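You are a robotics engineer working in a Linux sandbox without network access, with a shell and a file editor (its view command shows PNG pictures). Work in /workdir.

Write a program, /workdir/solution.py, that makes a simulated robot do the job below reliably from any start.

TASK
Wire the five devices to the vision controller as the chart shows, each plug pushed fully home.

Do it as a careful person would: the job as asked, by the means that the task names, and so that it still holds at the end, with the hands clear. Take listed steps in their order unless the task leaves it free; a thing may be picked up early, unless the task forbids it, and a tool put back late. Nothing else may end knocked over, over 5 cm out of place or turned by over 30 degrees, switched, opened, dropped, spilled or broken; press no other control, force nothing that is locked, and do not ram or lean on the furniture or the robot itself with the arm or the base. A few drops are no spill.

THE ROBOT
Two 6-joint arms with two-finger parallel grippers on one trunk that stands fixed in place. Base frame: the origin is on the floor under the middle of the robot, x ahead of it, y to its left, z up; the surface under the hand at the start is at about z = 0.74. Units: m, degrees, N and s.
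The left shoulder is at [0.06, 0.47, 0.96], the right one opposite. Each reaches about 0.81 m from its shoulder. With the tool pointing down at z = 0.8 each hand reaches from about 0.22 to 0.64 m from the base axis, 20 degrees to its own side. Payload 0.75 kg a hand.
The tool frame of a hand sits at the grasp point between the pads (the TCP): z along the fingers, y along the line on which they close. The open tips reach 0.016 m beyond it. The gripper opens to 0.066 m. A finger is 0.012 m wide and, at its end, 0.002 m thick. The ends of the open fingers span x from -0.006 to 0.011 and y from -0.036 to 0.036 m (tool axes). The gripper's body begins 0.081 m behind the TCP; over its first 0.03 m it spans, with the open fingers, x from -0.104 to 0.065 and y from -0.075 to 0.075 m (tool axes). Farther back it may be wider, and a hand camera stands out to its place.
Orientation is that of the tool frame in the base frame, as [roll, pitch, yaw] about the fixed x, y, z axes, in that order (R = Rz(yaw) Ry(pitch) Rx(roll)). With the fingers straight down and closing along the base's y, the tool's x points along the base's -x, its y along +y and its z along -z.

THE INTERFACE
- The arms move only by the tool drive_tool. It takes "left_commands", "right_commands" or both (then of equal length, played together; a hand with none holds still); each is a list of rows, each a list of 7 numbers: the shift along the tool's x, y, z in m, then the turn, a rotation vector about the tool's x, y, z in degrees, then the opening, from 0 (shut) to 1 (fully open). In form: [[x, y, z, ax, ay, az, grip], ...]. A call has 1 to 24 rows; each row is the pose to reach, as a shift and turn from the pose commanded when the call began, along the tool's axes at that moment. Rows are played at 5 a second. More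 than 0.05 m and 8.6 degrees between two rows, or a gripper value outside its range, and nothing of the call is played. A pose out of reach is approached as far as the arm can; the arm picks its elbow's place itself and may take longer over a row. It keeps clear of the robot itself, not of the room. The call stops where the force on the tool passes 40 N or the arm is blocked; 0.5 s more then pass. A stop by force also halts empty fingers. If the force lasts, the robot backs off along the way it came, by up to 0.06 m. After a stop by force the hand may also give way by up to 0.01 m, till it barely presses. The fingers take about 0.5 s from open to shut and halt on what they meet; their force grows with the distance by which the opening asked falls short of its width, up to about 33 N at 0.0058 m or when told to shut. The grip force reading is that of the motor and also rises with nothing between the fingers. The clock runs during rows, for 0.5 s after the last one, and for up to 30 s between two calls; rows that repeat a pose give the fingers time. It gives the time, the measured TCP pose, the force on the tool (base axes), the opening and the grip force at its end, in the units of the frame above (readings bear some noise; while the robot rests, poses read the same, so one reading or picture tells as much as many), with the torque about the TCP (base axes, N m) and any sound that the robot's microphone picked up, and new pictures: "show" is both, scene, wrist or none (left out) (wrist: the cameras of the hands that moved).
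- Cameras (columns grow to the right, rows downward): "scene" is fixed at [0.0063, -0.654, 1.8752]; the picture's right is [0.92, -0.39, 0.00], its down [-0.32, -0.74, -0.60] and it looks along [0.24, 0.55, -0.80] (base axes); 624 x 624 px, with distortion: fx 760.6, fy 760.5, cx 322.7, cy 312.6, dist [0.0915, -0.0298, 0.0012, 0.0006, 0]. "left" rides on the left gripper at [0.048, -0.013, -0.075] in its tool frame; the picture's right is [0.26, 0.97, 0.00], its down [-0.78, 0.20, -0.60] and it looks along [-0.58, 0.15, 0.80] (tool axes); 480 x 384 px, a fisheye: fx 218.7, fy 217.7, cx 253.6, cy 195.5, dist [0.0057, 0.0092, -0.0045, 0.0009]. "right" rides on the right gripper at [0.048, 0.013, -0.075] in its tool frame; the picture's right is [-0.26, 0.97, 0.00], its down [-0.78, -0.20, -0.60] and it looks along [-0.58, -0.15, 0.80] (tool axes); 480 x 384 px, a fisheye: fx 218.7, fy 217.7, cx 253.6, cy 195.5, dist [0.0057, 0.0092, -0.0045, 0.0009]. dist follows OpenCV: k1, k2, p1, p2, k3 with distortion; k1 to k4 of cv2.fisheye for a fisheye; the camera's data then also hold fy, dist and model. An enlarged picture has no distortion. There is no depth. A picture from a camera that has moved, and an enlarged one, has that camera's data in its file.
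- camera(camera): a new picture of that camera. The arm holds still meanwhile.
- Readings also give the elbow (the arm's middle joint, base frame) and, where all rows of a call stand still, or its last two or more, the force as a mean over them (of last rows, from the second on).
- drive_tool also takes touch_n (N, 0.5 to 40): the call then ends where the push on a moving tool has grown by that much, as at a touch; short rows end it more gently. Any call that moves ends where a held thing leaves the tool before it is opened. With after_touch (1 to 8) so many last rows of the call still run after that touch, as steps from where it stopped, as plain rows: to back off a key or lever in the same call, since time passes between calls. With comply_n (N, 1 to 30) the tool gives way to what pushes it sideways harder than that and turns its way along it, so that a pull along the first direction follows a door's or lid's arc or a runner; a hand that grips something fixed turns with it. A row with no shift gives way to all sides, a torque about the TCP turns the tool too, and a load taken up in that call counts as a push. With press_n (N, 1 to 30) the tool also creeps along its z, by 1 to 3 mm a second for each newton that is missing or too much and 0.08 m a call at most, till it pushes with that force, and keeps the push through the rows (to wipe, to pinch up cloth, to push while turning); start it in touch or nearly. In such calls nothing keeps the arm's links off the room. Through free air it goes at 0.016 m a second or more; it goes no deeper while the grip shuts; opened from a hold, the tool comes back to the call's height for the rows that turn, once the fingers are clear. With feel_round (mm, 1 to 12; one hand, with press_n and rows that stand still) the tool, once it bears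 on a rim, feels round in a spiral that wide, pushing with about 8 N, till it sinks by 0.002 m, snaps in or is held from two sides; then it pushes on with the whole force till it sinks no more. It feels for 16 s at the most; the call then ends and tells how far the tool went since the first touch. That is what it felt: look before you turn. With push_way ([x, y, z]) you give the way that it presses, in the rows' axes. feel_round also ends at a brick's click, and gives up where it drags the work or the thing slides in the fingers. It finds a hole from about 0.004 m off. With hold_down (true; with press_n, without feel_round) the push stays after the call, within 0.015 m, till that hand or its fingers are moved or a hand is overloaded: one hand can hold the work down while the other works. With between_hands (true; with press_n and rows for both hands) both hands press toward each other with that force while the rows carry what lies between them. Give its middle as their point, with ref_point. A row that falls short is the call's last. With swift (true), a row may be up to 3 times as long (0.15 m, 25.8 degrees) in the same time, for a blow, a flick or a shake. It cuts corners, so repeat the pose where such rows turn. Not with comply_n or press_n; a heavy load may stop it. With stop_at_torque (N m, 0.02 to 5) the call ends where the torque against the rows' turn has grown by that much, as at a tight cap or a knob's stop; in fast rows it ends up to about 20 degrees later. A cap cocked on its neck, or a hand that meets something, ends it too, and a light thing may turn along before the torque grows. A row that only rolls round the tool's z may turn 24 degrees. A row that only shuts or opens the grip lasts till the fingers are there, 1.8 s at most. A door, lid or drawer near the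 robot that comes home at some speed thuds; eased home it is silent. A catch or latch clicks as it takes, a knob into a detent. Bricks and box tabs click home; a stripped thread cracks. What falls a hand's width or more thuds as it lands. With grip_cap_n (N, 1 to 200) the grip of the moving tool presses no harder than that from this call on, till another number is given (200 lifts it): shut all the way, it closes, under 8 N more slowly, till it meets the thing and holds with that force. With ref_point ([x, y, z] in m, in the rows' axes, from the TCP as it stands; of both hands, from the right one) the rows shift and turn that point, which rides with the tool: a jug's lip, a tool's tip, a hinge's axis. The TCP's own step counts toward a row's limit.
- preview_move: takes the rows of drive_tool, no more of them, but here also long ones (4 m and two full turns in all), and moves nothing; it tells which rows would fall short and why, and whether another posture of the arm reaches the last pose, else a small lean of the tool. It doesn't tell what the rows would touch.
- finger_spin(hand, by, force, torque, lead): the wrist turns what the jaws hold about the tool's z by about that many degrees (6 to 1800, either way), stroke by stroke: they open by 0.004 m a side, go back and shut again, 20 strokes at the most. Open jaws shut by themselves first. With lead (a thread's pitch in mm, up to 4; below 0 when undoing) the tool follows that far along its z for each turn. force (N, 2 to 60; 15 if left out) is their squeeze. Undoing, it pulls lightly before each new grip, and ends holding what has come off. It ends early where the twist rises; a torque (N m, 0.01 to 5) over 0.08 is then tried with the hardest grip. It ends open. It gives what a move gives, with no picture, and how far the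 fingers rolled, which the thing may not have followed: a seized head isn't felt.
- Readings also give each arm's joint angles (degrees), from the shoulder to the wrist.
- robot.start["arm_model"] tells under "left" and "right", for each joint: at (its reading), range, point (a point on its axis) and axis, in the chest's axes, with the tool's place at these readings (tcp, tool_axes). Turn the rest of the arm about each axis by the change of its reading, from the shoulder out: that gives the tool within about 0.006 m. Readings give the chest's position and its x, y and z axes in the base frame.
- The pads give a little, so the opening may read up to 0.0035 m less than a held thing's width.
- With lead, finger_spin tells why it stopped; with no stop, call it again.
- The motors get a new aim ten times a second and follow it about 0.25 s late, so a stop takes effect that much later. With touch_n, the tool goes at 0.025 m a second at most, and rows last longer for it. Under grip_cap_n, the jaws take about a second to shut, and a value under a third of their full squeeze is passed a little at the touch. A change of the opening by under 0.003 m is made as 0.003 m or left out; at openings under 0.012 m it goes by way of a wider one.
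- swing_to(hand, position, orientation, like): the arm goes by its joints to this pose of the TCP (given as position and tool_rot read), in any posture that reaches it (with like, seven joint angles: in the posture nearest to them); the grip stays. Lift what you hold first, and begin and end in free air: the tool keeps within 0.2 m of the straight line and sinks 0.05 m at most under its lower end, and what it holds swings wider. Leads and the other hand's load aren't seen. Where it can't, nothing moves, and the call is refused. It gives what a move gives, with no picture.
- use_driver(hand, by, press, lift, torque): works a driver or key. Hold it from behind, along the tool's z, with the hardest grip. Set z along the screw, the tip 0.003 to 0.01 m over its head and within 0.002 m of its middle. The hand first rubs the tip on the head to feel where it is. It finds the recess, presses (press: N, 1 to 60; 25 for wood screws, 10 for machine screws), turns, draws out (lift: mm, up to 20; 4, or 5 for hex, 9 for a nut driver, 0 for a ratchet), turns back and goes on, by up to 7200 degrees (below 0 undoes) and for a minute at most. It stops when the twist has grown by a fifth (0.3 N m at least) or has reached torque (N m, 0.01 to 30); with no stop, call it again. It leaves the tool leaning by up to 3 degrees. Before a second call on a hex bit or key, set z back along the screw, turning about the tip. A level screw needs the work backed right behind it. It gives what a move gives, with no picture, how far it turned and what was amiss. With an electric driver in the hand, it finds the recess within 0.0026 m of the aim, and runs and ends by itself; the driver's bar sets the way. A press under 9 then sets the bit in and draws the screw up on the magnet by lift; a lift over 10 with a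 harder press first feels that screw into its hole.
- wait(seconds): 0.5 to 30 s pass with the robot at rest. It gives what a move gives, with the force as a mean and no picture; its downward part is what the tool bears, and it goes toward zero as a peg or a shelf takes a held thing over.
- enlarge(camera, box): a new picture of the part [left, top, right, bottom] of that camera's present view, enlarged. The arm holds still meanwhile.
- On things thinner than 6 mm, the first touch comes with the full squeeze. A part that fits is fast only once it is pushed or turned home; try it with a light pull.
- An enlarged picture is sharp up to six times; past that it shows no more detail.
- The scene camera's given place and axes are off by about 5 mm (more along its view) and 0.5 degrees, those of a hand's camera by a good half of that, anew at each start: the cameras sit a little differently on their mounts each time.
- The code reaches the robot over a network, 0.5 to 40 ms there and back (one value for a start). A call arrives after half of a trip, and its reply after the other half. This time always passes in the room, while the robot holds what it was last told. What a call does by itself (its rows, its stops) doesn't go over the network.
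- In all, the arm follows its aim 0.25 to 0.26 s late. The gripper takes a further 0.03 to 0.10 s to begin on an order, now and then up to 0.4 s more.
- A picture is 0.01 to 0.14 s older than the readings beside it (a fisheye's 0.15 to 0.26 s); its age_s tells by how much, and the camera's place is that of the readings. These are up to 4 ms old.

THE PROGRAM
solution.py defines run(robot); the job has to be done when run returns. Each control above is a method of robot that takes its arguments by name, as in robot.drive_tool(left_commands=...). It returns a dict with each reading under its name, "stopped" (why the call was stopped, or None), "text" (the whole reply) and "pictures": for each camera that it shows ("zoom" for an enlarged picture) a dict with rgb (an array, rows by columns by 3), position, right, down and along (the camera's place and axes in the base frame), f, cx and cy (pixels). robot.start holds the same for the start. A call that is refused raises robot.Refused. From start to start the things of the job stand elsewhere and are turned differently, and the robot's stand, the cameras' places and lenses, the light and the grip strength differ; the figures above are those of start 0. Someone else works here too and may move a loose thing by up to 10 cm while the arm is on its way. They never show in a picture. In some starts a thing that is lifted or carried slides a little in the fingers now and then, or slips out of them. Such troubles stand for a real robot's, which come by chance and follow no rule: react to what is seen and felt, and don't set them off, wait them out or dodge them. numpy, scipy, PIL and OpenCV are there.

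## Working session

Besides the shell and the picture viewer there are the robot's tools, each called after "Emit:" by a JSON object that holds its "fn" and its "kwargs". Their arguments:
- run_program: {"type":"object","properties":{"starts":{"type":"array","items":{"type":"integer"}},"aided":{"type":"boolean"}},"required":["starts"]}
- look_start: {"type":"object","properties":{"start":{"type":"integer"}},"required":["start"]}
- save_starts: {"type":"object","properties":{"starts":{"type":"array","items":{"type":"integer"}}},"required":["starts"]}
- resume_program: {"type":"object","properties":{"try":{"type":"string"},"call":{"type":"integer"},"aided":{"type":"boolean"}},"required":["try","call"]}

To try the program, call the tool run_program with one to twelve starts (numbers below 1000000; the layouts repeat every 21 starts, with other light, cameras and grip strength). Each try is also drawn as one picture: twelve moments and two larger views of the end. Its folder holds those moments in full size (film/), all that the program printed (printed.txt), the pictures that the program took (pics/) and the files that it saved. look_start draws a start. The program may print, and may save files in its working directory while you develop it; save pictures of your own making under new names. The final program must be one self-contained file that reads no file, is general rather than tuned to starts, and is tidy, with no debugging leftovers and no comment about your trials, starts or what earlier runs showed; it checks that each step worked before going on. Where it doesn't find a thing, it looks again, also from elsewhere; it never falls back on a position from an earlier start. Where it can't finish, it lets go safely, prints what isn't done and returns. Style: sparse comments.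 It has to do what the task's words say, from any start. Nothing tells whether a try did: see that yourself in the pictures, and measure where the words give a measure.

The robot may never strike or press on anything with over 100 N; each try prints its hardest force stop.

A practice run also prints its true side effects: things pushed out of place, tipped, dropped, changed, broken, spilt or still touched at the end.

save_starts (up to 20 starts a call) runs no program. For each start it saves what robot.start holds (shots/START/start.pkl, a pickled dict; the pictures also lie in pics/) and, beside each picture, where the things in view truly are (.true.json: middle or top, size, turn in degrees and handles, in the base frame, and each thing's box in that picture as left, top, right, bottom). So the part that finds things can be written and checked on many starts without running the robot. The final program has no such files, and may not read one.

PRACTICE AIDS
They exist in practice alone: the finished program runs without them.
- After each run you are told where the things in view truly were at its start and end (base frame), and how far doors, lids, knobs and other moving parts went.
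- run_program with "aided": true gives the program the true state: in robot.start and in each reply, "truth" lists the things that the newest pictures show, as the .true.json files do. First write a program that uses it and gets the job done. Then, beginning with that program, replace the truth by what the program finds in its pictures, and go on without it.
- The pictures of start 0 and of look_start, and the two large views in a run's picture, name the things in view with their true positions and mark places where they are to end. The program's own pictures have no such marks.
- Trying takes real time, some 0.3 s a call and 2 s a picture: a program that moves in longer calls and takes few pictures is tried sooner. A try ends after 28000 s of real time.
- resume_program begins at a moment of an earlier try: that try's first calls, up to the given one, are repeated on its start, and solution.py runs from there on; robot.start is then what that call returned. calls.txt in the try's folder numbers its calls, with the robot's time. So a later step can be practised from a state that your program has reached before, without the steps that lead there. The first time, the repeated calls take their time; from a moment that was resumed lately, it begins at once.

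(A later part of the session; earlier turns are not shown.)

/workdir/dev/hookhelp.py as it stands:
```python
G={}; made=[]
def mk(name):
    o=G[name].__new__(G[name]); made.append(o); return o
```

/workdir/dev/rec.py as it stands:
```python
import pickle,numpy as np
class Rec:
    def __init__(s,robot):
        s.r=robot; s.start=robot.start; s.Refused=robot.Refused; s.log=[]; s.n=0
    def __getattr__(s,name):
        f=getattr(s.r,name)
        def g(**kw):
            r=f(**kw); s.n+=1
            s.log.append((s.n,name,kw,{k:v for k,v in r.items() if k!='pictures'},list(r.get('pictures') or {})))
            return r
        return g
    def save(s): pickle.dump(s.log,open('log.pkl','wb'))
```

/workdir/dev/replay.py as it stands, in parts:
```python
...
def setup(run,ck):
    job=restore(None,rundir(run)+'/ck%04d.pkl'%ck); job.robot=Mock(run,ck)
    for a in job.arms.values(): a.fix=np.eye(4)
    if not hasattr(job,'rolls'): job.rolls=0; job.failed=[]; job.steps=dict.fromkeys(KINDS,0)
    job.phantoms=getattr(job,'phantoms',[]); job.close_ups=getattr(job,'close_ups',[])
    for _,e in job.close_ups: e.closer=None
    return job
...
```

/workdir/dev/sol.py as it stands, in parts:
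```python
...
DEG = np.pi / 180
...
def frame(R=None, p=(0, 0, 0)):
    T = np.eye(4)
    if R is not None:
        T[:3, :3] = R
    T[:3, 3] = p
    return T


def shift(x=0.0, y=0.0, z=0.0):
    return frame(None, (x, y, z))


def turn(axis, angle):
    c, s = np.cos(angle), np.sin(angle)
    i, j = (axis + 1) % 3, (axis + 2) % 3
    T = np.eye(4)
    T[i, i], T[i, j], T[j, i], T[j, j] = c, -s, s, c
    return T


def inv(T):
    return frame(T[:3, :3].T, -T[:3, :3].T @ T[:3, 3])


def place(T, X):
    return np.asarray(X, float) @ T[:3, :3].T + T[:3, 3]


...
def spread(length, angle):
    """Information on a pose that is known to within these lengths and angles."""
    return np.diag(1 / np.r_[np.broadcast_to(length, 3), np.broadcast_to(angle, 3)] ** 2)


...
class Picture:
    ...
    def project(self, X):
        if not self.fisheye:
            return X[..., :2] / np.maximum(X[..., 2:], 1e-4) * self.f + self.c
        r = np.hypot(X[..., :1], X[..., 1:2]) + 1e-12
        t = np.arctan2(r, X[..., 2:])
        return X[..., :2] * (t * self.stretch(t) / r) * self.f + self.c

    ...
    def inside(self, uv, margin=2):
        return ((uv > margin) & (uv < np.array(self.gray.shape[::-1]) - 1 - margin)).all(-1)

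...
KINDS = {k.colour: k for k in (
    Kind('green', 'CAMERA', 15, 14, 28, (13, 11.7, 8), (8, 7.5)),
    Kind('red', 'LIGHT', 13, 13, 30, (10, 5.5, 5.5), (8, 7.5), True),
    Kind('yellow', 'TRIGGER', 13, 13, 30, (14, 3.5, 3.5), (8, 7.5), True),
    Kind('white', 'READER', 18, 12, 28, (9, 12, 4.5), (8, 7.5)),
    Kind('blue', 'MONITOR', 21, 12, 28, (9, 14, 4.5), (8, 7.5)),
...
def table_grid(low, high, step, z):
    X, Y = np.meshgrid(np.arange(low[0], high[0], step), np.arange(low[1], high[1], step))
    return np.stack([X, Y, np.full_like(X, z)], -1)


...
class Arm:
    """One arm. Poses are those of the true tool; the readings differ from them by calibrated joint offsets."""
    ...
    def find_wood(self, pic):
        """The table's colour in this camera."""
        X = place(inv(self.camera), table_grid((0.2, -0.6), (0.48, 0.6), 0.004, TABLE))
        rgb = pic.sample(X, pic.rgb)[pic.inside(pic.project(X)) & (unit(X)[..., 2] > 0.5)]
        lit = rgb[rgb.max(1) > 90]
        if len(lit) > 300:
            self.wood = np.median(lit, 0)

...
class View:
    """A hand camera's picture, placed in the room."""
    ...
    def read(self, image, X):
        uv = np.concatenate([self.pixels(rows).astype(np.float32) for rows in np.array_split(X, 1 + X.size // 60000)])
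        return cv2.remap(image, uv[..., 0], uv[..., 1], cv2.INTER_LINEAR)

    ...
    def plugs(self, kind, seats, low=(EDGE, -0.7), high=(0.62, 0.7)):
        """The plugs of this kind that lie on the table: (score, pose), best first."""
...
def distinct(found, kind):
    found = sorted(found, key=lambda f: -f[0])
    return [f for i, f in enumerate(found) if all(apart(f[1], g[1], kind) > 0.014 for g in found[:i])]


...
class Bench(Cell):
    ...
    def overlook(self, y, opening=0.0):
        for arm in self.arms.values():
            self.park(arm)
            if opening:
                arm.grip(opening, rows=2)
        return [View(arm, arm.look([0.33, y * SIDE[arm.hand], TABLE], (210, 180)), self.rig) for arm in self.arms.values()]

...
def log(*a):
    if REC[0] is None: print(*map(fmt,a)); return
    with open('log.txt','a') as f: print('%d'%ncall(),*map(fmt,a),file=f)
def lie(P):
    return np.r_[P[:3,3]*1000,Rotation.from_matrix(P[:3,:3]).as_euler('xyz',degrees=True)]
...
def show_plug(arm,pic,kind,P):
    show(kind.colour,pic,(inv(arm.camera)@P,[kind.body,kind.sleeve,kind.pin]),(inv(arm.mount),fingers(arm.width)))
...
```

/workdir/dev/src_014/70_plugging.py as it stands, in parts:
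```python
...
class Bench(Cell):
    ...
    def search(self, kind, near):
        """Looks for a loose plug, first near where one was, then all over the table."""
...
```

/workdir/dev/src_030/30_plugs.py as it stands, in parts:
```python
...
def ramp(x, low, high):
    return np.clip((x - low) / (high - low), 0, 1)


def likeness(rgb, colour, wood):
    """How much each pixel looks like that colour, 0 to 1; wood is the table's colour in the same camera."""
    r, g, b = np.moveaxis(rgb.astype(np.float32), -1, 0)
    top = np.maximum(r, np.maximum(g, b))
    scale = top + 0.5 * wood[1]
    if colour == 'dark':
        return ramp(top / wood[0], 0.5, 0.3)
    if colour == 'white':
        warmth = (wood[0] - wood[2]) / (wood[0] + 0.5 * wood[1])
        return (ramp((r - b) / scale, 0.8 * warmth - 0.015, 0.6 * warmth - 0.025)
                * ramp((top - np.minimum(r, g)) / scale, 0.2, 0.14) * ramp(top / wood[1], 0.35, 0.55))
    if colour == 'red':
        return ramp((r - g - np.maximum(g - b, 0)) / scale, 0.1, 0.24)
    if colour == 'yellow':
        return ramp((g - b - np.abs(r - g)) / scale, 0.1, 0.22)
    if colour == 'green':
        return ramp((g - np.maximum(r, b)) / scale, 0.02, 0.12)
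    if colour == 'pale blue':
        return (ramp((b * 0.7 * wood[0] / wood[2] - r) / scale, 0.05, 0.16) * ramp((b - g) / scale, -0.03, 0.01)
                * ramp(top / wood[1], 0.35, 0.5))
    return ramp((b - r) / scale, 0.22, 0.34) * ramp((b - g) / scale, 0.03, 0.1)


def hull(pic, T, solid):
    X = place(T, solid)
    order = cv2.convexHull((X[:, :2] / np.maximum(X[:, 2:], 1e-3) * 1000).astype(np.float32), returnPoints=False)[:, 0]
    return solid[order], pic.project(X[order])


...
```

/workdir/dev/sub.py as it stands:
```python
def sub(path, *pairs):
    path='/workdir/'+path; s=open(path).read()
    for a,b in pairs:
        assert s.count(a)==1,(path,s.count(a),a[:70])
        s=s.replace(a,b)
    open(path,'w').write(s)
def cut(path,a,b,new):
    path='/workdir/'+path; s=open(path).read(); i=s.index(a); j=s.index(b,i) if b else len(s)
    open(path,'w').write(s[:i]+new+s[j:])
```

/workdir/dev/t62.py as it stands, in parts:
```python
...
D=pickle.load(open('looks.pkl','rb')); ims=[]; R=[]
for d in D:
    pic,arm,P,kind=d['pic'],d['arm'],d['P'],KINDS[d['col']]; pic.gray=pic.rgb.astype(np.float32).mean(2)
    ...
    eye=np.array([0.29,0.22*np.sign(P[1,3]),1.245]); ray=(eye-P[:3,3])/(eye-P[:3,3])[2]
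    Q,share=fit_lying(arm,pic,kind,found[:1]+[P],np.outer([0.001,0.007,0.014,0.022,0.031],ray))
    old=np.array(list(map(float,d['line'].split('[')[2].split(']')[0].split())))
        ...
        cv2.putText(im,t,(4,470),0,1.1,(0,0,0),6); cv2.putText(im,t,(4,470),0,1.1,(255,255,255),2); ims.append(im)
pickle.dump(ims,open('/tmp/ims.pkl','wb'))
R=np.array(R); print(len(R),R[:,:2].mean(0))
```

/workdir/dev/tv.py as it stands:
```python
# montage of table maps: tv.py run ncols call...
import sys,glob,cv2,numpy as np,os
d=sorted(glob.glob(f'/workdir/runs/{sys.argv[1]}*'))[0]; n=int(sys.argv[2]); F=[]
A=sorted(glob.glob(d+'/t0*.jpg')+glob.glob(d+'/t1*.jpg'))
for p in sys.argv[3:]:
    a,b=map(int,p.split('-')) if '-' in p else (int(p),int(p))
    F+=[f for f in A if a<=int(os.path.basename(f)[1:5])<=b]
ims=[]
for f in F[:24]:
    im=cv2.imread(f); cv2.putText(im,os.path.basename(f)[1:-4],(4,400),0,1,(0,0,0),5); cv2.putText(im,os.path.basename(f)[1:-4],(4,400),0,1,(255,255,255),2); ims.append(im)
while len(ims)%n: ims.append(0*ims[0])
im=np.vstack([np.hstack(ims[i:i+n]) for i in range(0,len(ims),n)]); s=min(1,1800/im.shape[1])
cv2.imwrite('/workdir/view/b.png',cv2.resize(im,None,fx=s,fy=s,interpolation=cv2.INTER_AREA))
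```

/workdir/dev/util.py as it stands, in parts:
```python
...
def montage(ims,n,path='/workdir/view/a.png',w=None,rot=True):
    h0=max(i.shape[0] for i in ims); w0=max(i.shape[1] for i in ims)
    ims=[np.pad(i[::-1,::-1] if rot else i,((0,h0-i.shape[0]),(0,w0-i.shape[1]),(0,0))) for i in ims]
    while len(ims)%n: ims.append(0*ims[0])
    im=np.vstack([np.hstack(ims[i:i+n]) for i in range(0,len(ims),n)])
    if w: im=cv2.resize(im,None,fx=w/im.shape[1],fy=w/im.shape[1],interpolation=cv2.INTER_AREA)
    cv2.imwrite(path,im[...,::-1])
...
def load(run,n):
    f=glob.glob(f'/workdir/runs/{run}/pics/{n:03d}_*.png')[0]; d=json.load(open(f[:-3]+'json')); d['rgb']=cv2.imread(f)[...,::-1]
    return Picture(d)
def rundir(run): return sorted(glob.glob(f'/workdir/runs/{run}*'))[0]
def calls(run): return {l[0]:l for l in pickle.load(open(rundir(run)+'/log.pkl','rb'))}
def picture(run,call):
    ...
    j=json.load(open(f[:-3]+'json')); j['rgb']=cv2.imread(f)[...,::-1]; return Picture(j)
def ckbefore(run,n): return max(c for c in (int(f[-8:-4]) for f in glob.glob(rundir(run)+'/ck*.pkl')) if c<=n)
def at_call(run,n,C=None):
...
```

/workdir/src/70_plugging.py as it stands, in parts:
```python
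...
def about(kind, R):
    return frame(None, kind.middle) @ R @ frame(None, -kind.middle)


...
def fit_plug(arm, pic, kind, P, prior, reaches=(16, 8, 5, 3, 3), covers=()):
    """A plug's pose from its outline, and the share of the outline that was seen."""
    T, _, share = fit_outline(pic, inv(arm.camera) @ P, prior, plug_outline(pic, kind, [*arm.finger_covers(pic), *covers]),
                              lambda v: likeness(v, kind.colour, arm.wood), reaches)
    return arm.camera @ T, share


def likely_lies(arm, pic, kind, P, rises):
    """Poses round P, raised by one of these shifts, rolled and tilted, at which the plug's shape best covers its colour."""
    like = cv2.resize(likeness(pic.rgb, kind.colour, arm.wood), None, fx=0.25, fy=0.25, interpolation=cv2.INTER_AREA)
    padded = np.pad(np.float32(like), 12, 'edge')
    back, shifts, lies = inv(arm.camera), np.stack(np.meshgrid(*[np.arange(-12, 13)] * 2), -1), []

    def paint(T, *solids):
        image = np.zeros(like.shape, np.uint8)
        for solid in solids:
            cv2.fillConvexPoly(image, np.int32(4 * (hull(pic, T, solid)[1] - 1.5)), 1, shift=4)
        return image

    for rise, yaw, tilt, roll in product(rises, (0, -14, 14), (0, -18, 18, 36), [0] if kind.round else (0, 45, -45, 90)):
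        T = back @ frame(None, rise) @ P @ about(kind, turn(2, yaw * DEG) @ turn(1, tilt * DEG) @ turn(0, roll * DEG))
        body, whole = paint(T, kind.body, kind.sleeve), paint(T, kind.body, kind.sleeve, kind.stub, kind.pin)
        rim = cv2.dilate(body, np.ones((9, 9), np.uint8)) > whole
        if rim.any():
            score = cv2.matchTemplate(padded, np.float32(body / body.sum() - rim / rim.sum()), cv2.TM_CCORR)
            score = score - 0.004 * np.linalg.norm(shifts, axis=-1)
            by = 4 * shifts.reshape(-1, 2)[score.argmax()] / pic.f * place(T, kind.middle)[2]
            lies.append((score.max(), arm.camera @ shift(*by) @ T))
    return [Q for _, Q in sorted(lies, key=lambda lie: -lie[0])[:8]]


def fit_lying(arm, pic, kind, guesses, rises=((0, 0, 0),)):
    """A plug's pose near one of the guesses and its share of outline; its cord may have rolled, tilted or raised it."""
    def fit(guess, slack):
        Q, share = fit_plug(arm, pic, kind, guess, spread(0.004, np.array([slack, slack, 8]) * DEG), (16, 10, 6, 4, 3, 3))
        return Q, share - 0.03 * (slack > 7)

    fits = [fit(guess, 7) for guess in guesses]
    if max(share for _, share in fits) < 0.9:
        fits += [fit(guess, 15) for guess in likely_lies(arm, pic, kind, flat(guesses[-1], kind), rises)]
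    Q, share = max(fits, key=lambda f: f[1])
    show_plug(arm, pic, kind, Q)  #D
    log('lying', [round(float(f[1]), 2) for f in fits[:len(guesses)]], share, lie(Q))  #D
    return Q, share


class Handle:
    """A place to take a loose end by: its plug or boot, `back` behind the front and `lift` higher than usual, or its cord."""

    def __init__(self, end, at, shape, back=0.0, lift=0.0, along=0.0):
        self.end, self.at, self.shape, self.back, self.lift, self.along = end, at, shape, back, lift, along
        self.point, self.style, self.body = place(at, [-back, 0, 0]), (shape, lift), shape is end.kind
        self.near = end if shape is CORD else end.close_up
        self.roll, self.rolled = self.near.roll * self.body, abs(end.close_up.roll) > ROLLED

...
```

```bash
cd /workdir/dev; cat > e.py <<'E'
from sub import *
sub('src/30_plugs.py',('''        warmth = (wood[0] - wood[2]) / (wood[0] + 0.5 * wood[1])
        return (ramp((r - b) / scale, 0.8 * warmth - 0.015, 0.6 * warmth - 0.025)
''','''        warmth = (wood[0] - wood[2]) / (wood[0] + 0.5 * wood[1])
        return (ramp(0.9 * warmth - (r - b) / scale, 0.037, 0.087)
'''))
cut('src/70_plugging.py','def likely_lies(','class Handle:','''def likely_lies(arm, pic, kind, P, rises):
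    """Poses round P, raised by one of these shifts, rolled and tilted, at which the plug's shape best covers its colour."""
    like = cv2.resize(likeness(pic.rgb, kind.colour, arm.wood), None, fx=0.25, fy=0.25, interpolation=cv2.INTER_AREA)
    padded, shifts = np.pad(np.float32(like), 12, 'edge'), np.stack(np.meshgrid(*[np.arange(-12, 13)] * 2), -1).reshape(-1, 2)
    back, lies = inv(arm.camera), []

    def paint(T, *solids):
        image = np.zeros(like.shape, np.uint8)
        for solid in solids:
            cv2.fillConvexPoly(image, np.int32(4 * (hull(pic, T, solid)[1] - 1.5)), 1, shift=4)
        return image

    for rise, yaw, tilt, roll in product(rises, (0, -14, 14), (0, -18, 18, 36), [0] if kind.round else (0, 45, -45, 90)):
        T = back @ frame(None, rise) @ P @ about(kind, turn(2, yaw * DEG) @ turn(1, tilt * DEG) @ turn(0, roll * DEG))
        if pic.inside(pic.project(place(T, kind.middle)), 40):
            body, whole = paint(T, kind.body, kind.sleeve), paint(T, kind.body, kind.sleeve, kind.stub, kind.pin)
            rim = cv2.dilate(body, np.ones((9, 9), np.uint8)) > whole
            shape = np.float32(body / body.sum() - rim / max(rim.sum(), 1))
            score = cv2.matchTemplate(padded, shape, cv2.TM_CCORR).ravel() - 0.004 * np.linalg.norm(shifts, axis=1)
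            by = 4 * shifts[score.argmax()] / pic.f * place(T, kind.middle)[2]
            lies.append((score.max(), arm.camera @ shift(*by) @ T))
    return [Q for _, Q in sorted(lies, key=lambda lie: -lie[0])[:8]]


def fit_lying(arm, pic, kind, P, others=(), rises=()):
    """The same for a plug on the table near the level frame P, which its cord may have rolled, tilted or raised."""
    def fit(guess, slack, doubt=0.0):
        Q, share = fit_plug(arm, pic, kind, guess, spread(0.004, np.array([slack, slack, 8]) * DEG), (16, 10, 6, 4, 3, 3))
        return Q, share - doubt

    def turned(roll, tilt, slack):
        rise = 0.012 * np.sin(tilt) + np.sin(roll) ** 2 * (kind.width - kind.height) / 2
        return fit(shift(z=rise) @ P @ about(kind, turn(1, tilt) @ turn(0, roll)), slack, 0.02 * (roll != 0) + 0.02 * (tilt != 0))

    fits = [turned(roll * DEG, 0, 7) for roll in ([0] if kind.round else [0, 90])] + [fit(Q, 7, 0.03) for Q in others]
    if max(share for _, share in fits) < 0.9:
        rolls = [0] if kind.round else [0, 30, -30, 60, -60, 90]
        fits += [turned(roll * DEG, tilt * DEG, 15) for roll in rolls for tilt in (0, 18)]
    if max(share for _, share in fits) < 0.75:
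        raised = [fit(Q, 15, 0.04) for Q in likely_lies(arm, pic, kind, P, rises)]
        raised += [fit(Q, 7, 0.04) for Q, share in raised if share > 0.4]
        fits += [(Q, share) for Q, share in raised if share > 0.65]
    Q, share = max(fits, key=lambda f: f[1])
    show_plug(arm, pic, kind, Q)  #D
    log('lying', [round(float(f[1]), 2) for f in fits[:2]], share, lie(Q))  #D
    return Q, share


''')
E
python3 e.py; cd ..; python3 build.py; cd dev; python3 - <<'E'
s=open('t62.py').read()
s=s.replace("fit_lying(arm,pic,kind,found[:1]+[P],np.outer([0.001,0.007,0.014,0.022,0.031],ray))","fit_lying(arm,pic,kind,(found+[P])[0],(),P[:3,3]-(found+[P])[0][:3,3]+np.outer([0.001,0.007,0.014,0.022,0.031],ray))")
s=s.replace("for d in D:","for d in D[int(sys.argv[1])::4]:\n    if d['share']>0.76 and d['col']!='white': continue").replace("/tmp/ims.pkl'","/tmp/ims%s.pkl'%sys.argv[1]")
open('t62.py','w').write(s)
E
nproc; time (for i in 0 1 2 3; do OMP_NUM_THREADS=1 python3 t62.py $i > /tmp/o$i & done; wait); cat /tmp/o[0-3] | sort
```

```text
2
021_start11 393 blue  1 0.72 -> 0.94 [746.6 -98.    3.5] [746.7   86.45   6.51] 6.2s
021_start11 528 white gone 0 0.45 -> 0.96 [747.  -19.1  29.2] [744.15 -26.1   43.85] 7.0s
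021_start14 49 white gone 0 0.34 -> 0.70 [749.8  94.7  -0.2] [775.47 -10.38  38.17] 5.0s
021_start14 91 white  1 0.81 -> 0.89 [742.7   0.2   2.1] [742.72   0.23   2.36] 1.8s
021_start16 188 red  1 0.72 -> 0.82 [744.8  14.2  -9. ] [742.82  -3.52  -2.52] 3.2s
021_start17 105 white  1 0.84 -> 0.92 [747.9 100.6   8.4] [747.98 -78.33  10.91] 1.8s
021_start17 111 white  1 0.67 -> 0.79 [746.1 -74.4   5.2] [747.76 102.53   7.94] 2.0s
021_start17 663 white  1 0.48 -> 0.67 [747.   71.3  15.2] [746.63  68.19  24.69] 5.6s
021_start17 686 white  1 0.57 -> 0.91 [746.1  87.7  -0.5] [746.8   91.13   0.79] 1.2s
021_start17 731 white  1 0.71 -> 0.82 [747.2  91.1  -1.2] [747.2   91.16  -1.23] 1.7s
021_start17 746 white  1 0.77 -> 0.91 [747.4 -88.1  -0.5] [747.45 -88.12  -0.36] 1.9s
021_start17 93 white  1 0.78 -> 0.87 [747.7 102.5   7.7] [747.52 102.73   7.46] 1.7s
021_start7 281 blue  1 0.72 -> 0.82 [747.8  87.7  -2. ] [749.14  90.71   2.25] 5.9s
021_start7 48 white  1 0.87 -> 0.76 [743.6  -0.2  -0.5] [756.55  74.02   1.49] 1.4s
021_start8 676 blue  1 0.69 -> 0.92 [748.7  89.8  -0.8] [749.57  89.8   -2.71] 6.3s
027_start28 69 white  1 0.75 -> 0.88 [749.1 -67.1  -4.2] [742.41   0.55  -0.06] 1.8s
027_start32 124 white  1 0.64 -> 0.76 [741.9   0.7  10.2] [743.15   3.59  11.74] 1.0s
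027_start38 701 white gone 0 0.56 -> 0.93 [745.4   0.6  34.5] [743.93   0.1   34.65] 2.3s
027_start38 716 white gone 0 0.51 -> 0.46 [752.2   7.   36.6] [744.53   0.5   18.04] 5.6s
027_start38 742 white gone 0 0.35 -> 0.67 [747.8  95.6  16.3] [777.81  -9.57  39.78] 4.7s
030_start33 414 yellow gone 0 0.00 -> 0.90 [746.5  -0.    0. ] [764.06  -1.07  -1.58] 2.2s
030_start35 129 white gone 1 0.55 -> 0.80 [745.5   0.4  10.5] [745.46   2.28   3.15] 1.6s
030_start35 136 white gone 1 0.55 -> 0.81 [746.2   0.4   3.1] [745.39   1.5    2.52] 1.2s
030_start35 143 white gone 1 0.54 -> 0.82 [746.3   3.1   5.1] [745.53   2.83   3.64] 1.0s
030_start35 203 white gone 0 0.54 -> 0.69 [743.5  44.6  -0.2] [750.28   0.19  -9.44] 3.5s
030_start59 1328 yellow gone 0 0.26 -> 0.93 [753.3  -6.9  14.8] [769.8    1.47 -18.59] 2.6s
030_start59 1335 yellow gone 0 0.25 -> 0.94 [746.   -8.6  -8.4] [770.65  -4.88 -19.83] 2.0s
030_start59 1349 yellow gone 1 0.30 -> 0.77 [747.8   0.9   0.8] [765.42  16.57  -4.43] 1.1s
030_start59 1356 yellow gone 1 0.32 -> 0.87 [749.1   1.2   1.2] [768.22  16.84 -14.45] 2.2s
37 [0.59 0.66]
38 [0.68 0.74]
39 [0.62 0.67]
40 [0.66 0.69]
real	2m12.972s
user	4m9.906s
sys	0m8.030s
```

```bash
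cd /workdir/dev; cat > t65.py <<'E'
import glob,re
for f in sorted(glob.glob('/workdir/runs/0[23][0178]_start*/log.txt')):
    L=open(f).read().splitlines(); plan=None
    for i,l in enumerate(L):
        p=l.split()
        if len(p)<2: continue
        if p[1] in('PLUG','MOVE','PASS'): plan=' '.join(p[1:3])+' '+re.search(r'\(.*?\)|tow|cord|hoist',l).group(0)+' '+l.split('[')[2].split(']')[0]
        if p[1]=='lying' and i+1<len(L) and L[i+1].split()[1]=='down':
            v=list(map(float,l.split('[')[2].split(']')[0].split()))
            if abs(v[4])>17:
                out=[]
                for m in L[i+1:]:
                    q=m.split()
                    if q[1]=='CHECKPOINT': break
                    if q[1] in('grip','HEARD','lay','missed','entered','STOP','meet'): out.append(q[1]+(' '+q[2] if q[1] in('grip','HEARD') else ''))
                print(f.split('/')[3],p[0],plan,'z %.0f roll %.0f tilt %.0f'%tuple(v[2:5]),'|',', '.join(out))
E
python3 t65.py
```

```text
021_start16 621 MOVE green (0.009, 0.004) 10.0 0.0 z 745 roll 2 tilt 22 | grip 13.9, lay
021_start16 638 PLUG green (0.016, 0.004) 20.0 0.0 0.0 z 744 roll -0 tilt 22 | grip 14, HEARD snap
021_start17 673 PLUG white (0.016, 0.004) 25.0 0.0 -0.0 z 749 roll 72 tilt 23 | grip 11, lay
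021_start7 216 MOVE blue (0.016, 0) 0.0 0.0 z 747 roll -34 tilt 35 | grip 22.7, lay
021_start8 471 MOVE yellow (0.04, 0.0) 10.0 0.0 z 747 roll -1 tilt 26 | grip 6.1, lay
021_start8 715 PLUG blue (0.021, 0) 25.0 0.0 -0.0 z 745 roll -0 tilt 24 | grip 20, missed, HEARD snap, HEARD snap
027_start24 187 PLUG red (0.016, 0) 30.0 0.0 15.0 0.0 z 745 roll -2 tilt 20 | grip 11.6, HEARD snap
027_start34 103 PLUG white (0.023, 0.004) 25.0 0.0 -0.0 -65.4 z 740 roll -13 tilt 19 | 
027_start37 252 PLUG red (0.016, 0) 30.0 -10.0 15.0 0.0 z 743 roll -0 tilt 21 | grip 11.6, missed, HEARD snap
027_start37 371 MOVE red (0.016, 0) 20.0 0.0 z 745 roll 1 tilt 25 | grip 11.7, lay
027_start37 387 PLUG red (0.016, 0) 25.0 0.0 0.0 0.0 z 745 roll -3 tilt 25 | grip 11.7, HEARD snap
027_start38 414 MOVE blue (0.016, 0.004) 10.0 0.0 z 744 roll -27 tilt 30 | grip 22.6, lay
027_start39 111 PLUG white (0.016, 0) 30.0 0.0 -0.0 0.0 z 744 roll 3 tilt 25 | grip 17, missed, missed, HEARD snap
027_start39 373 PASS blue (0.003, 0) -30.0 0.0 89.8 20.0 z 747 roll 89 tilt 18 | grip 10.9, meet, grip 19.9, HEARD snap
028_start27 108 PLUG white (0.016, 0) 30.0 0.0 -0.0 0.0 z 743 roll 1 tilt 18 | grip 17.1, HEARD snap
028_start59 232 PLUG white (0.016, 0) 25.0 0.0 -0.0 0.0 z 742 roll 1 tilt 21 | grip 16.6, HEARD snap
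030_start27 843 PLUG white (0.016, 0) 20.0 0.0 -0.0 0.0 z 744 roll 1 tilt 21 | grip 17.1, HEARD snap
030_start59 631 MOVE blue (0.009, 0.004) 10.0 0.0 z 744 roll 20 tilt 42 | grip 2.6
030_start59 695 PLUG blue (0.016, 0) 20.0 0.0 -0.0 0.0 z 738 roll 10 tilt 28 | grip 19.8, HEARD snap
```

```bash
cd /workdir; for f in runs/0{21,27,28,30}_start*/log.txt; do grep -B9 'NO PLAN' $f | grep -e ' ends ' | awk -v f=${f:5:12} '{print f, $0}' | cut -c1-140 | awk '{k=$4" "$5" "substr($6,1,3); if(k!=p) print; p=k}'; done; awk '$1>=366 && $1<=394' runs/030_start23/log.txt | cut -c1-150 | head -30;  python3 dev/tv.py 030_start23 2 366 382 442 466
```

```text
021_start7/l 558 ends blue
027_start38/ 751 ends white
027_start38/ 783 ends white 0.49 (True, '[422.0 -179.3 130.0]', 31)
027_start38/ 795 ends white
030_start23/ 382 ends yellow
030_start23/ 394 ends yellow (False, '[445.4 43.5 -151.1]', 14)
030_start23/ 406 ends yellow
030_start23/ 430 ends yellow (False, '[413.2 20.0 -144.3]', 22)
030_start27/ 471 ends white (False, '[342.4 -34.4 165.4]', 30)
030_start59/ 976 ends yellow (False, '[517.8 267.0 4.3]', 26)
030_start59/ 1563 ends yellow
366 ends yellow (False, '[309.3 139.1 -67.9]', 90)
366 option left 0.188 6.42 1.38 0 0.015
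366 option left 0.188 6.7 1.38 0 0.025
366 option left 0.188 7.46 1.36 0 0.015
366 option left 0.188 7 1.4 0 0.035
366 option left 0.188 7.78 1.36 0 0.025
366 errands (0.188, 0.0) 7.8r
366 MOVE yellow left 0.188 [303.5 153.0 -65.5] tow 0.015 [10.0 0.0] to [405.0 300.0 -120.8]
373 cord 0.695 [-0.6 1.6 4.0 0.0 0.0 0.0]
373 hindrance 0 0.353
373 blocked
373 hindrance 0 0.353
373 CHECKPOINT yellow
382 ends yellow
382 errands
382 NO PLAN
382 CHECKPOINT yellow
394 ends yellow (False, '[445.4 43.5 -151.1]', 14)
394 option left 0.188 8.49 30 0 0.035
394 option left 0.188 8.47 30 0 0.035
394 option left 0.188 9.43 30 0 0.045
394 option left 0.188 9.97 30 0 0.025
394 option left 0.188 10 30 0 0.045
394 option right 0.188 11 30 0 0.045
394 errands (0.188, 0.0)
394 NO PLAN
394 CHECKPOINT yellow
```

View /workdir/view/b.png

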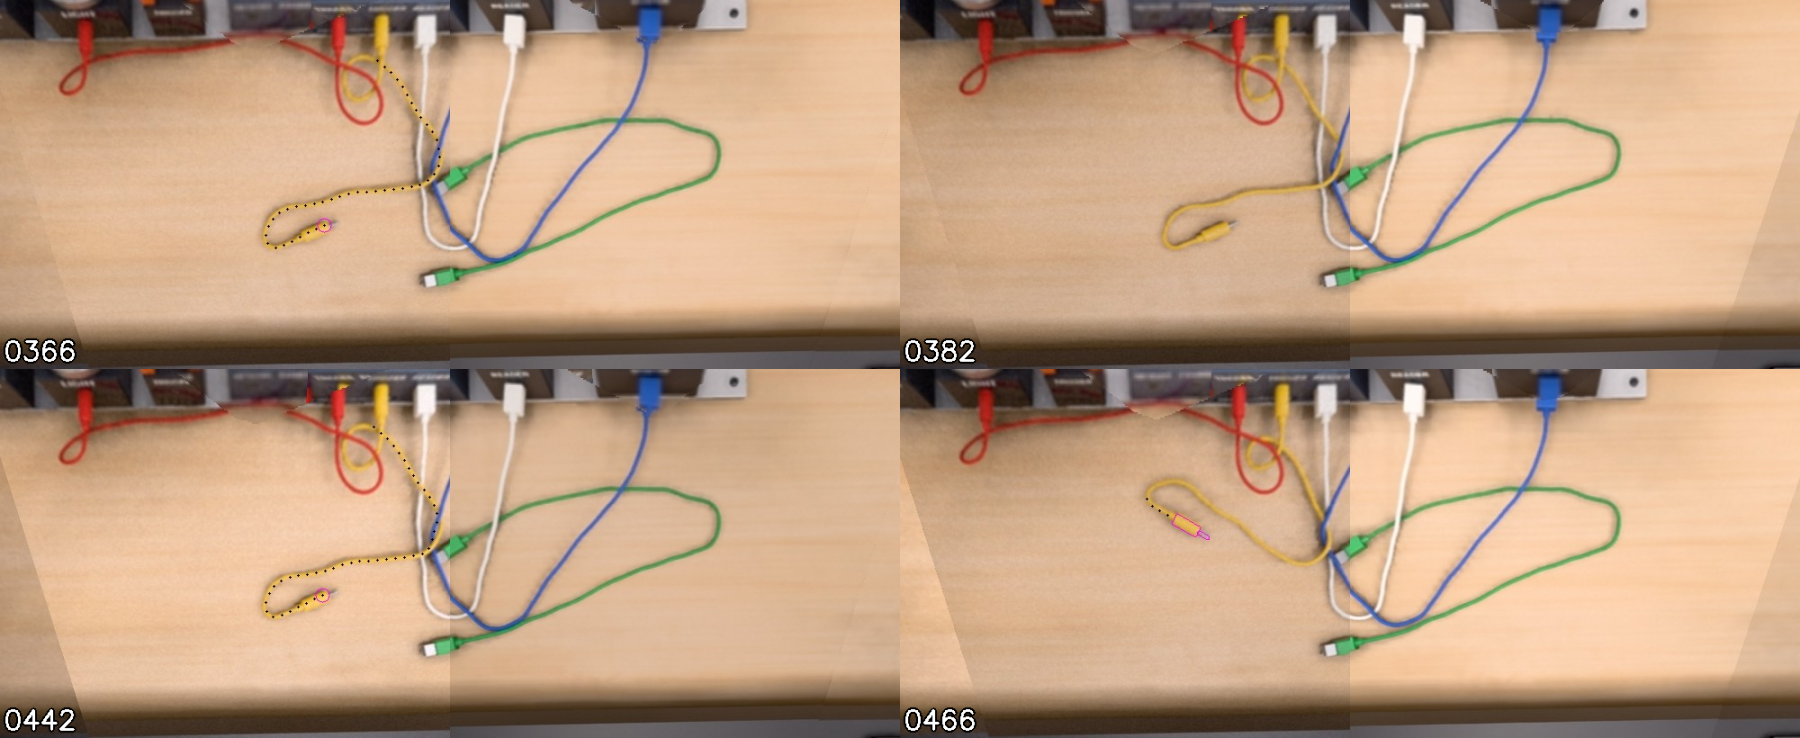

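```bash
cd /workdir/dev; cat > t66.py <<'E'
# dataset: overview pairs (first and a late one) of many runs
from replay import *
import sol,gc
sol.log=lambda *a:0
out=[]
for d in sorted(glob.glob('/workdir/runs/0[123][0178]_start*')):
    run=os.path.basename(d)
    if run[:3] not in('018','021','027','030') or not os.path.exists(d+'/log.pkl'): continue
    sol_rundir=d
    import util,replay
    util.rundir=replay.rundir=lambda r,d=d:d
    cks=sorted(int(f[-8:-4]) for f in glob.glob(d+'/ck*.pkl'))
    for ck in [cks[0]]+([366 and ckbefore(run,381)] if run=='030_start23' else []):
        try:
            job=setup(run,ck); C=job.robot.c
            # wood from the set-up pictures, as the present program finds it
            pics=[]
            old=Arm.look
            def look(s,*a,**k):
                p=old(s,*a,**k); pics.append((s,p)); return p
            Arm.look=look; job.overlook(0.17); Arm.look=old
            for arm,p in pics:
                w0=arm.wood.copy()
                if run[:3]!='030': arm.find_wood(p)
                arm.cell=None; arm.lens=None; p.gray=None
            out.append((run,ck,job.rig,pics))
        except Exception as e: print(run,'ERR',repr(e)); Arm.look=old
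pickle.dump(out,open('overviews.pkl','wb')); print(len(out))
E
python3 t66.py; cat > t67.py <<'E'
from util import *
import sol
D=pickle.load(open('overviews.pkl','rb')); R=[]
for run,ck,rig,pics in D:
    V=[]
    for arm,p in pics: p.gray=p.rgb.astype(np.float32).mean(2); V.append(View(arm,p,rig))
    line=[]
    for c,kind in KINDS.items():
        found=distinct([(s-0.3*abs(P[1,3]-v.eye[1]),P,v) for v in V for s,P in v.plugs(kind,[])],kind)
        s=[f[0] for f in found]+[0,0,0]; line.append('%s %.2f %.2f (%.2f)'%(c[0],*s[:3]))
        for s,P,v in found[:2]:
            X=place(P,table_grid((-0.024,-0.003),(-0.004,0.0031),0.002,0.004)); R.append((run,c,s,[a.wood for a,p in pics if p is v.pic][0],np.median(v.read(v.pic.rgb,X).reshape(-1,3),0)))
    print(run,ck,*line,*[a.wood for a,p in pics],flush=True)
pickle.dump(R,open('/tmp/cols.pkl','wb'))
E
time python3 t67.py
```

```text
44
018_start0 36 g 0.89 0.86 (0.00) r 0.84 0.84 (0.00) y 0.85 0.83 (0.00) w 0.86 0.84 (0.00) b 0.92 0.91 (0.00) [206. 176. 148.] [188. 165. 140.]
018_start1 38 g 0.82 0.82 (0.00) r 0.85 0.85 (0.00) y 0.81 0.79 (0.00) w 0.84 0.60 (0.00) b 0.88 0.87 (0.00) [224. 193. 161.] [226. 187. 156.]
018_start10 38 g 0.88 0.88 (0.00) r 0.89 0.89 (0.00) y 0.80 0.78 (0.50) w 0.86 0.86 (0.00) b 0.87 0.86 (0.00) [240. 210. 180.] [249. 217. 188.]
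018_start11 38 g 0.88 0.86 (0.00) r 0.89 0.88 (0.50) y 0.67 0.65 (0.00) w 0.87 0.85 (0.00) b 0.84 0.81 (0.00) [202. 164. 134.] [216. 181. 155.]
018_start12 38 g 0.81 0.79 (0.00) r 0.89 0.89 (0.00) y 0.75 0.75 (0.00) w 0.90 0.87 (0.00) b 0.91 0.90 (0.00) [198. 165. 135.] [244. 202. 163.]
018_start13 38 g 0.91 0.88 (0.00) r 0.85 0.85 (0.00) y 0.86 0.86 (0.00) w 0.86 0.85 (0.00) b 0.89 0.87 (0.00) [188. 162. 133.] [230. 199. 166.]
018_start3 38 g 0.83 0.82 (0.00) r 0.90 0.74 (0.00) y 0.74 0.72 (0.00) w 0.85 0.65 (0.00) b 0.84 0.82 (0.00) [196. 171. 145.] [214. 185. 155.]
018_start5 38 g 0.85 0.85 (0.00) r 0.82 0.82 (0.00) y 0.87 0.80 (0.00) w 0.90 0.86 (0.00) b 0.84 0.81 (0.00) [205. 176. 150.] [211. 181. 151.]
018_start6 38 g 0.90 0.86 (0.00) r 0.87 0.87 (0.00) y 0.84 0.80 (0.00) w 0.89 0.88 (0.00) b 0.85 0.85 (0.00) [242. 202. 166.] [225. 192. 159.]
018_start7 38 g 0.91 0.89 (0.00) r 0.87 0.86 (0.00) y 0.85 0.84 (0.00) w 0.88 0.59 (0.00) b 0.83 0.83 (0.00) [169. 151. 137.] [156. 136. 120.]
018_start8 38 g 0.88 0.88 (0.00) r 0.89 0.89 (0.00) y 0.78 0.77 (0.00) w 0.89 0.86 (0.00) b 0.83 0.82 (0.00) [211. 189. 171.] [206. 183. 169.]
018_start9 38 g 0.86 0.85 (0.00) r 0.85 0.84 (0.00) y 0.78 0.78 (0.00) w 0.86 0.83 (0.00) b 0.87 0.87 (0.00) [185. 162. 136.] [186. 162. 129.]
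021_start0 36 g 0.89 0.85 (0.00) r 0.84 0.83 (0.00) y 0.84 0.83 (0.00) w 0.85 0.83 (0.00) b 0.93 0.91 (0.00) [206. 176. 148.] [188. 165. 140.]
021_start11 38 g 0.88 0.87 (0.00) r 0.89 0.88 (0.41) y 0.67 0.65 (0.00) w 0.86 0.86 (0.00) b 0.84 0.81 (0.00) [202. 164. 134.] [215. 181. 155.]
021_start14 38 g 0.84 0.84 (0.00) r 0.84 0.84 (0.00) y 0.88 0.87 (0.00) w 0.80 0.44 (0.00) b 0.86 0.85 (0.00) [210. 181. 143.] [216. 173. 134.]
021_start15 38 g 0.85 0.85 (0.00) r 0.86 0.84 (0.00) y 0.73 0.72 (0.00) w 0.90 0.90 (0.00) b 0.86 0.68 (0.00) [182. 152. 128.] [199. 169. 146.]
021_start16 38 g 0.86 0.85 (0.00) r 0.91 0.80 (0.52) y 0.81 0.80 (0.00) w 0.86 0.85 (0.00) b 0.84 0.78 (0.00) [235. 191. 154.] [244. 213. 180.]
021_start17 38 g 0.87 0.86 (0.00) r 0.88 0.88 (0.00) y 0.86 0.77 (0.00) w 0.88 0.88 (0.00) b 0.85 0.47 (0.00) [206. 181. 146.] [254. 225. 177.]
021_start18 38 g 0.83 0.80 (0.00) r 0.89 0.89 (0.00) y 0.84 0.78 (0.00) w 0.91 0.87 (0.00) b 0.86 0.82 (0.00) [172. 147. 124.] [188. 149. 119.]
021_start19 38 g 0.90 0.89 (0.00) r 0.85 0.85 (0.00) y 0.89 0.87 (0.00) w 0.84 0.81 (0.00) b 0.83 0.82 (0.00) [204. 171. 138.] [206. 170. 137.]
021_start2 38 g 0.83 0.81 (0.00) r 0.87 0.87 (0.49) y 0.83 0.81 (0.00) w 0.90 0.89 (0.00) b 0.91 0.89 (0.00) [187. 164. 141.] [213. 180. 147.]
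021_start4 38 g 0.87 0.84 (0.00) r 0.88 0.86 (0.62) y 0.87 0.87 (0.00) w 0.88 0.88 (0.00) b 0.89 0.88 (0.00) [189. 166. 142.] [191. 166. 144.]
021_start7 38 g 0.92 0.89 (0.00) r 0.87 0.87 (0.00) y 0.86 0.83 (0.00) w 0.88 0.59 (0.00) b 0.84 0.82 (0.00) [169. 151. 137.] [156. 136. 120.]
021_start8 38 g 0.88 0.88 (0.00) r 0.89 0.88 (0.00) y 0.77 0.77 (0.00) w 0.89 0.87 (0.00) b 0.84 0.82 (0.00) [211. 189. 171.] [206. 183. 169.]
027_start22 38 g 0.84 0.83 (0.00) r 0.85 0.85 (0.00) y 0.78 0.78 (0.00) w 0.83 0.59 (0.00) b 0.89 0.89 (0.00) [190. 159. 130.] [226. 191. 160.]
027_start24 38 g 0.83 0.82 (0.00) r 0.94 0.83 (0.00) y 0.77 0.74 (0.00) w 0.85 0.77 (0.00) b 0.82 0.82 (0.00) [217. 178. 149.] [246. 210. 180.]
027_start28 38 g 0.90 0.87 (0.00) r 0.85 0.84 (0.00) y 0.84 0.81 (0.00) w 0.88 0.60 (0.00) b 0.83 0.83 (0.00) [189. 157. 123.] [217. 180. 138.]
027_start29 38 g 0.87 0.86 (0.00) r 0.88 0.86 (0.00) y 0.73 0.69 (0.00) w 0.89 0.86 (0.00) b 0.83 0.81 (0.00) [228. 193. 162.] [185. 161. 134.]
027_start31 38 g 0.88 0.88 (0.00) r 0.88 0.88 (0.00) y 0.80 0.80 (0.52) w 0.87 0.85 (0.00) b 0.90 0.89 (0.00) [227. 184. 147.] [236. 207. 175.]
027_start32 38 g 0.90 0.87 (0.00) r 0.87 0.86 (0.00) y 0.80 0.77 (0.00) w 0.89 0.88 (0.00) b 0.82 0.80 (0.00) [212. 185. 153.] [230. 199. 163.]
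027_start37 38 g 0.88 0.86 (0.00) r 0.92 0.81 (0.54) y 0.85 0.85 (0.00) w 0.89 0.88 (0.00) b 0.84 0.80 (0.00) [210. 187. 160.] [187. 165. 136.]
027_start38 38 g 0.87 0.86 (0.00) r 0.90 0.90 (0.00) y 0.80 0.73 (0.00) w 0.90 0.89 (0.00) b 0.86 0.48 (0.00) [202. 169. 140.] [208. 176. 149.]
027_start39 38 g 0.84 0.82 (0.00) r 0.87 0.86 (0.00) y 0.85 0.80 (0.00) w 0.90 0.87 (0.00) b 0.86 0.83 (0.00) [207. 174. 144.] [229. 197. 166.]
030_start21 41 g 0.88 0.84 (0.00) r 0.86 0.85 (0.00) y 0.86 0.85 (0.00) w 0.84 0.81 (0.00) b 0.94 0.92 (0.00) [209. 174. 136.] [189. 154. 118.]
030_start23 39 g 0.79 0.79 (0.00) r 0.87 0.86 (0.48) y 0.73 0.61 (0.00) w 0.90 0.90 (0.00) b 0.90 0.89 (0.00) [204. 167. 135.] [223. 185. 150.]
030_start23 373 g 0.84 0.83 (0.00) r 0.74 0.63 (0.56) y 0.62 0.62 (0.00) w 0.52 0.51 (0.51) b 0.74 0.73 (0.69) [204. 167. 135.] [223. 185. 150.]
030_start25 41 g 0.88 0.83 (0.00) r 0.86 0.84 (0.59) y 0.87 0.86 (0.00) w 0.91 0.91 (0.00) b 0.90 0.89 (0.00) [168. 140. 111.] [207. 180. 146.]
030_start27 41 g 0.90 0.87 (0.00) r 0.83 0.83 (0.00) y 0.87 0.83 (0.00) w 0.90 0.90 (0.00) b 0.86 0.85 (0.00) [206. 176. 142.] [191. 173. 142.]
030_start30 41 g 0.84 0.83 (0.00) r 0.87 0.86 (0.00) y 0.80 0.80 (0.00) w 0.87 0.83 (0.00) b 0.87 0.86 (0.00) [219. 201. 171.] [195. 166. 133.]
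030_start33 41 g 0.82 0.81 (0.00) r 0.88 0.88 (0.00) y 0.79 0.79 (0.00) w 0.88 0.86 (0.00) b 0.90 0.90 (0.00) [211. 181. 149.] [203. 175. 145.]
030_start34 41 g 0.90 0.88 (0.00) r 0.84 0.83 (0.00) y 0.91 0.90 (0.00) w 0.85 0.85 (0.00) b 0.89 0.89 (0.00) [198. 173. 142.] [203. 175. 146.]
030_start35 41 g 0.92 0.91 (0.00) r 0.84 0.82 (0.00) y 0.86 0.86 (0.00) w 0.84 0.46 (0.00) b 0.87 0.86 (0.00) [191. 172. 146.] [177. 172. 154.]
030_start36 39 g 0.87 0.86 (0.00) r 0.84 0.83 (0.00) y 0.75 0.71 (0.00) w 0.89 0.89 (0.00) b 0.86 0.64 (0.00) [218. 188. 158.] [220. 197. 172.]
030_start59 41 g 0.87 0.86 (0.00) r 0.88 0.87 (0.00) y 0.84 0.74 (0.00) w 0.89 0.88 (0.00) b 0.86 0.47 (0.00) [201. 171. 144.] [215. 190. 165.]
real	4m21.119s
user	4m21.273s
sys	0m0.708s
```

```bash
cd /workdir/dev; cat > t68.py <<'E'
from util import *
import sol
D=pickle.load(open('overviews.pkl','rb')); R=pickle.load(open('/tmp/cols.pkl','rb'))
for run,c,s,w,v in sorted([r for r in R if r[1]=='yellow'],key=lambda r:r[2])[:8]+sorted([r for r in R if r[1]=='yellow'],key=lambda r:r[2])[-4:]:
    r,g,b=v; sc=r+0.5*w[1]; print(run,'%.2f'%s,w,v,'old %.2f'%((g-b-abs(r-g))/sc),'wood %.2f'%((2*w[1]-w[0]-w[2])/(w[0]+.5*w[1])))
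ims=[]
for run,ck,rig,pics in D:
    if (run,ck) in (('030_start23',373),('021_start11',38),('030_start36',39),('030_start34',41)):
        arm,p=pics[0]; r,g,b=np.moveaxis(p.rgb.astype(np.float32),-1,0); w=arm.wood
        ims.append(p.rgb); g3=lambda x:np.uint8(np.repeat(np.clip(x,0,1)[...,None],3,2)*255)
        ims.append(g3(likeness(p.rgb,'yellow',w)))
        R_,G_,B_=r*205/w[0],g*175/w[1],b*145/w[2]; sc=np.maximum(R_,G_)+87
        ims.append(g3(ramp((G_-B_-np.abs(R_-G_))/sc,0.0,0.3)))
        ims.append(g3(ramp((np.minimum(R_*0.85,G_)*145/175-B_-np.abs(R_*0.85-G_))/sc,-0.05,0.25)))
montage(ims,4,w=1900)
E
python3 t68.py
```

```text
030_start23 0.61 [223. 185. 150.] [252.  198.   64.5] old 0.23 wood -0.01
030_start23 0.62 [204. 167. 135.] [218.5 172.   49.5] old 0.25 wood -0.02
030_start23 0.62 [223. 185. 150.] [247. 196.  71.] old 0.22 wood -0.01
018_start11 0.65 [202. 164. 134.] [230.5 182.   68. ] old 0.21 wood -0.03
021_start11 0.65 [202. 164. 134.] [230.  180.5  67. ] old 0.21 wood -0.03
018_start11 0.67 [202. 164. 134.] [230.5 181.5  68. ] old 0.21 wood -0.03
021_start11 0.67 [202. 164. 134.] [230.  180.5  67. ] old 0.21 wood -0.03
027_start29 0.69 [185. 161. 134.] [200.5 166.   68. ] old 0.23 wood 0.01
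021_start14 0.88 [210. 181. 143.] [227.5 185.   30. ] old 0.35 wood 0.03
021_start19 0.89 [204. 171. 138.] [236. 188.  32.] old 0.34 wood 0.00
030_start34 0.90 [198. 173. 142.] [226.  188.5  45.5] old 0.34 wood 0.02
030_start34 0.91 [198. 173. 142.] [229.5 193.   51.5] old 0.33 wood 0.02
```

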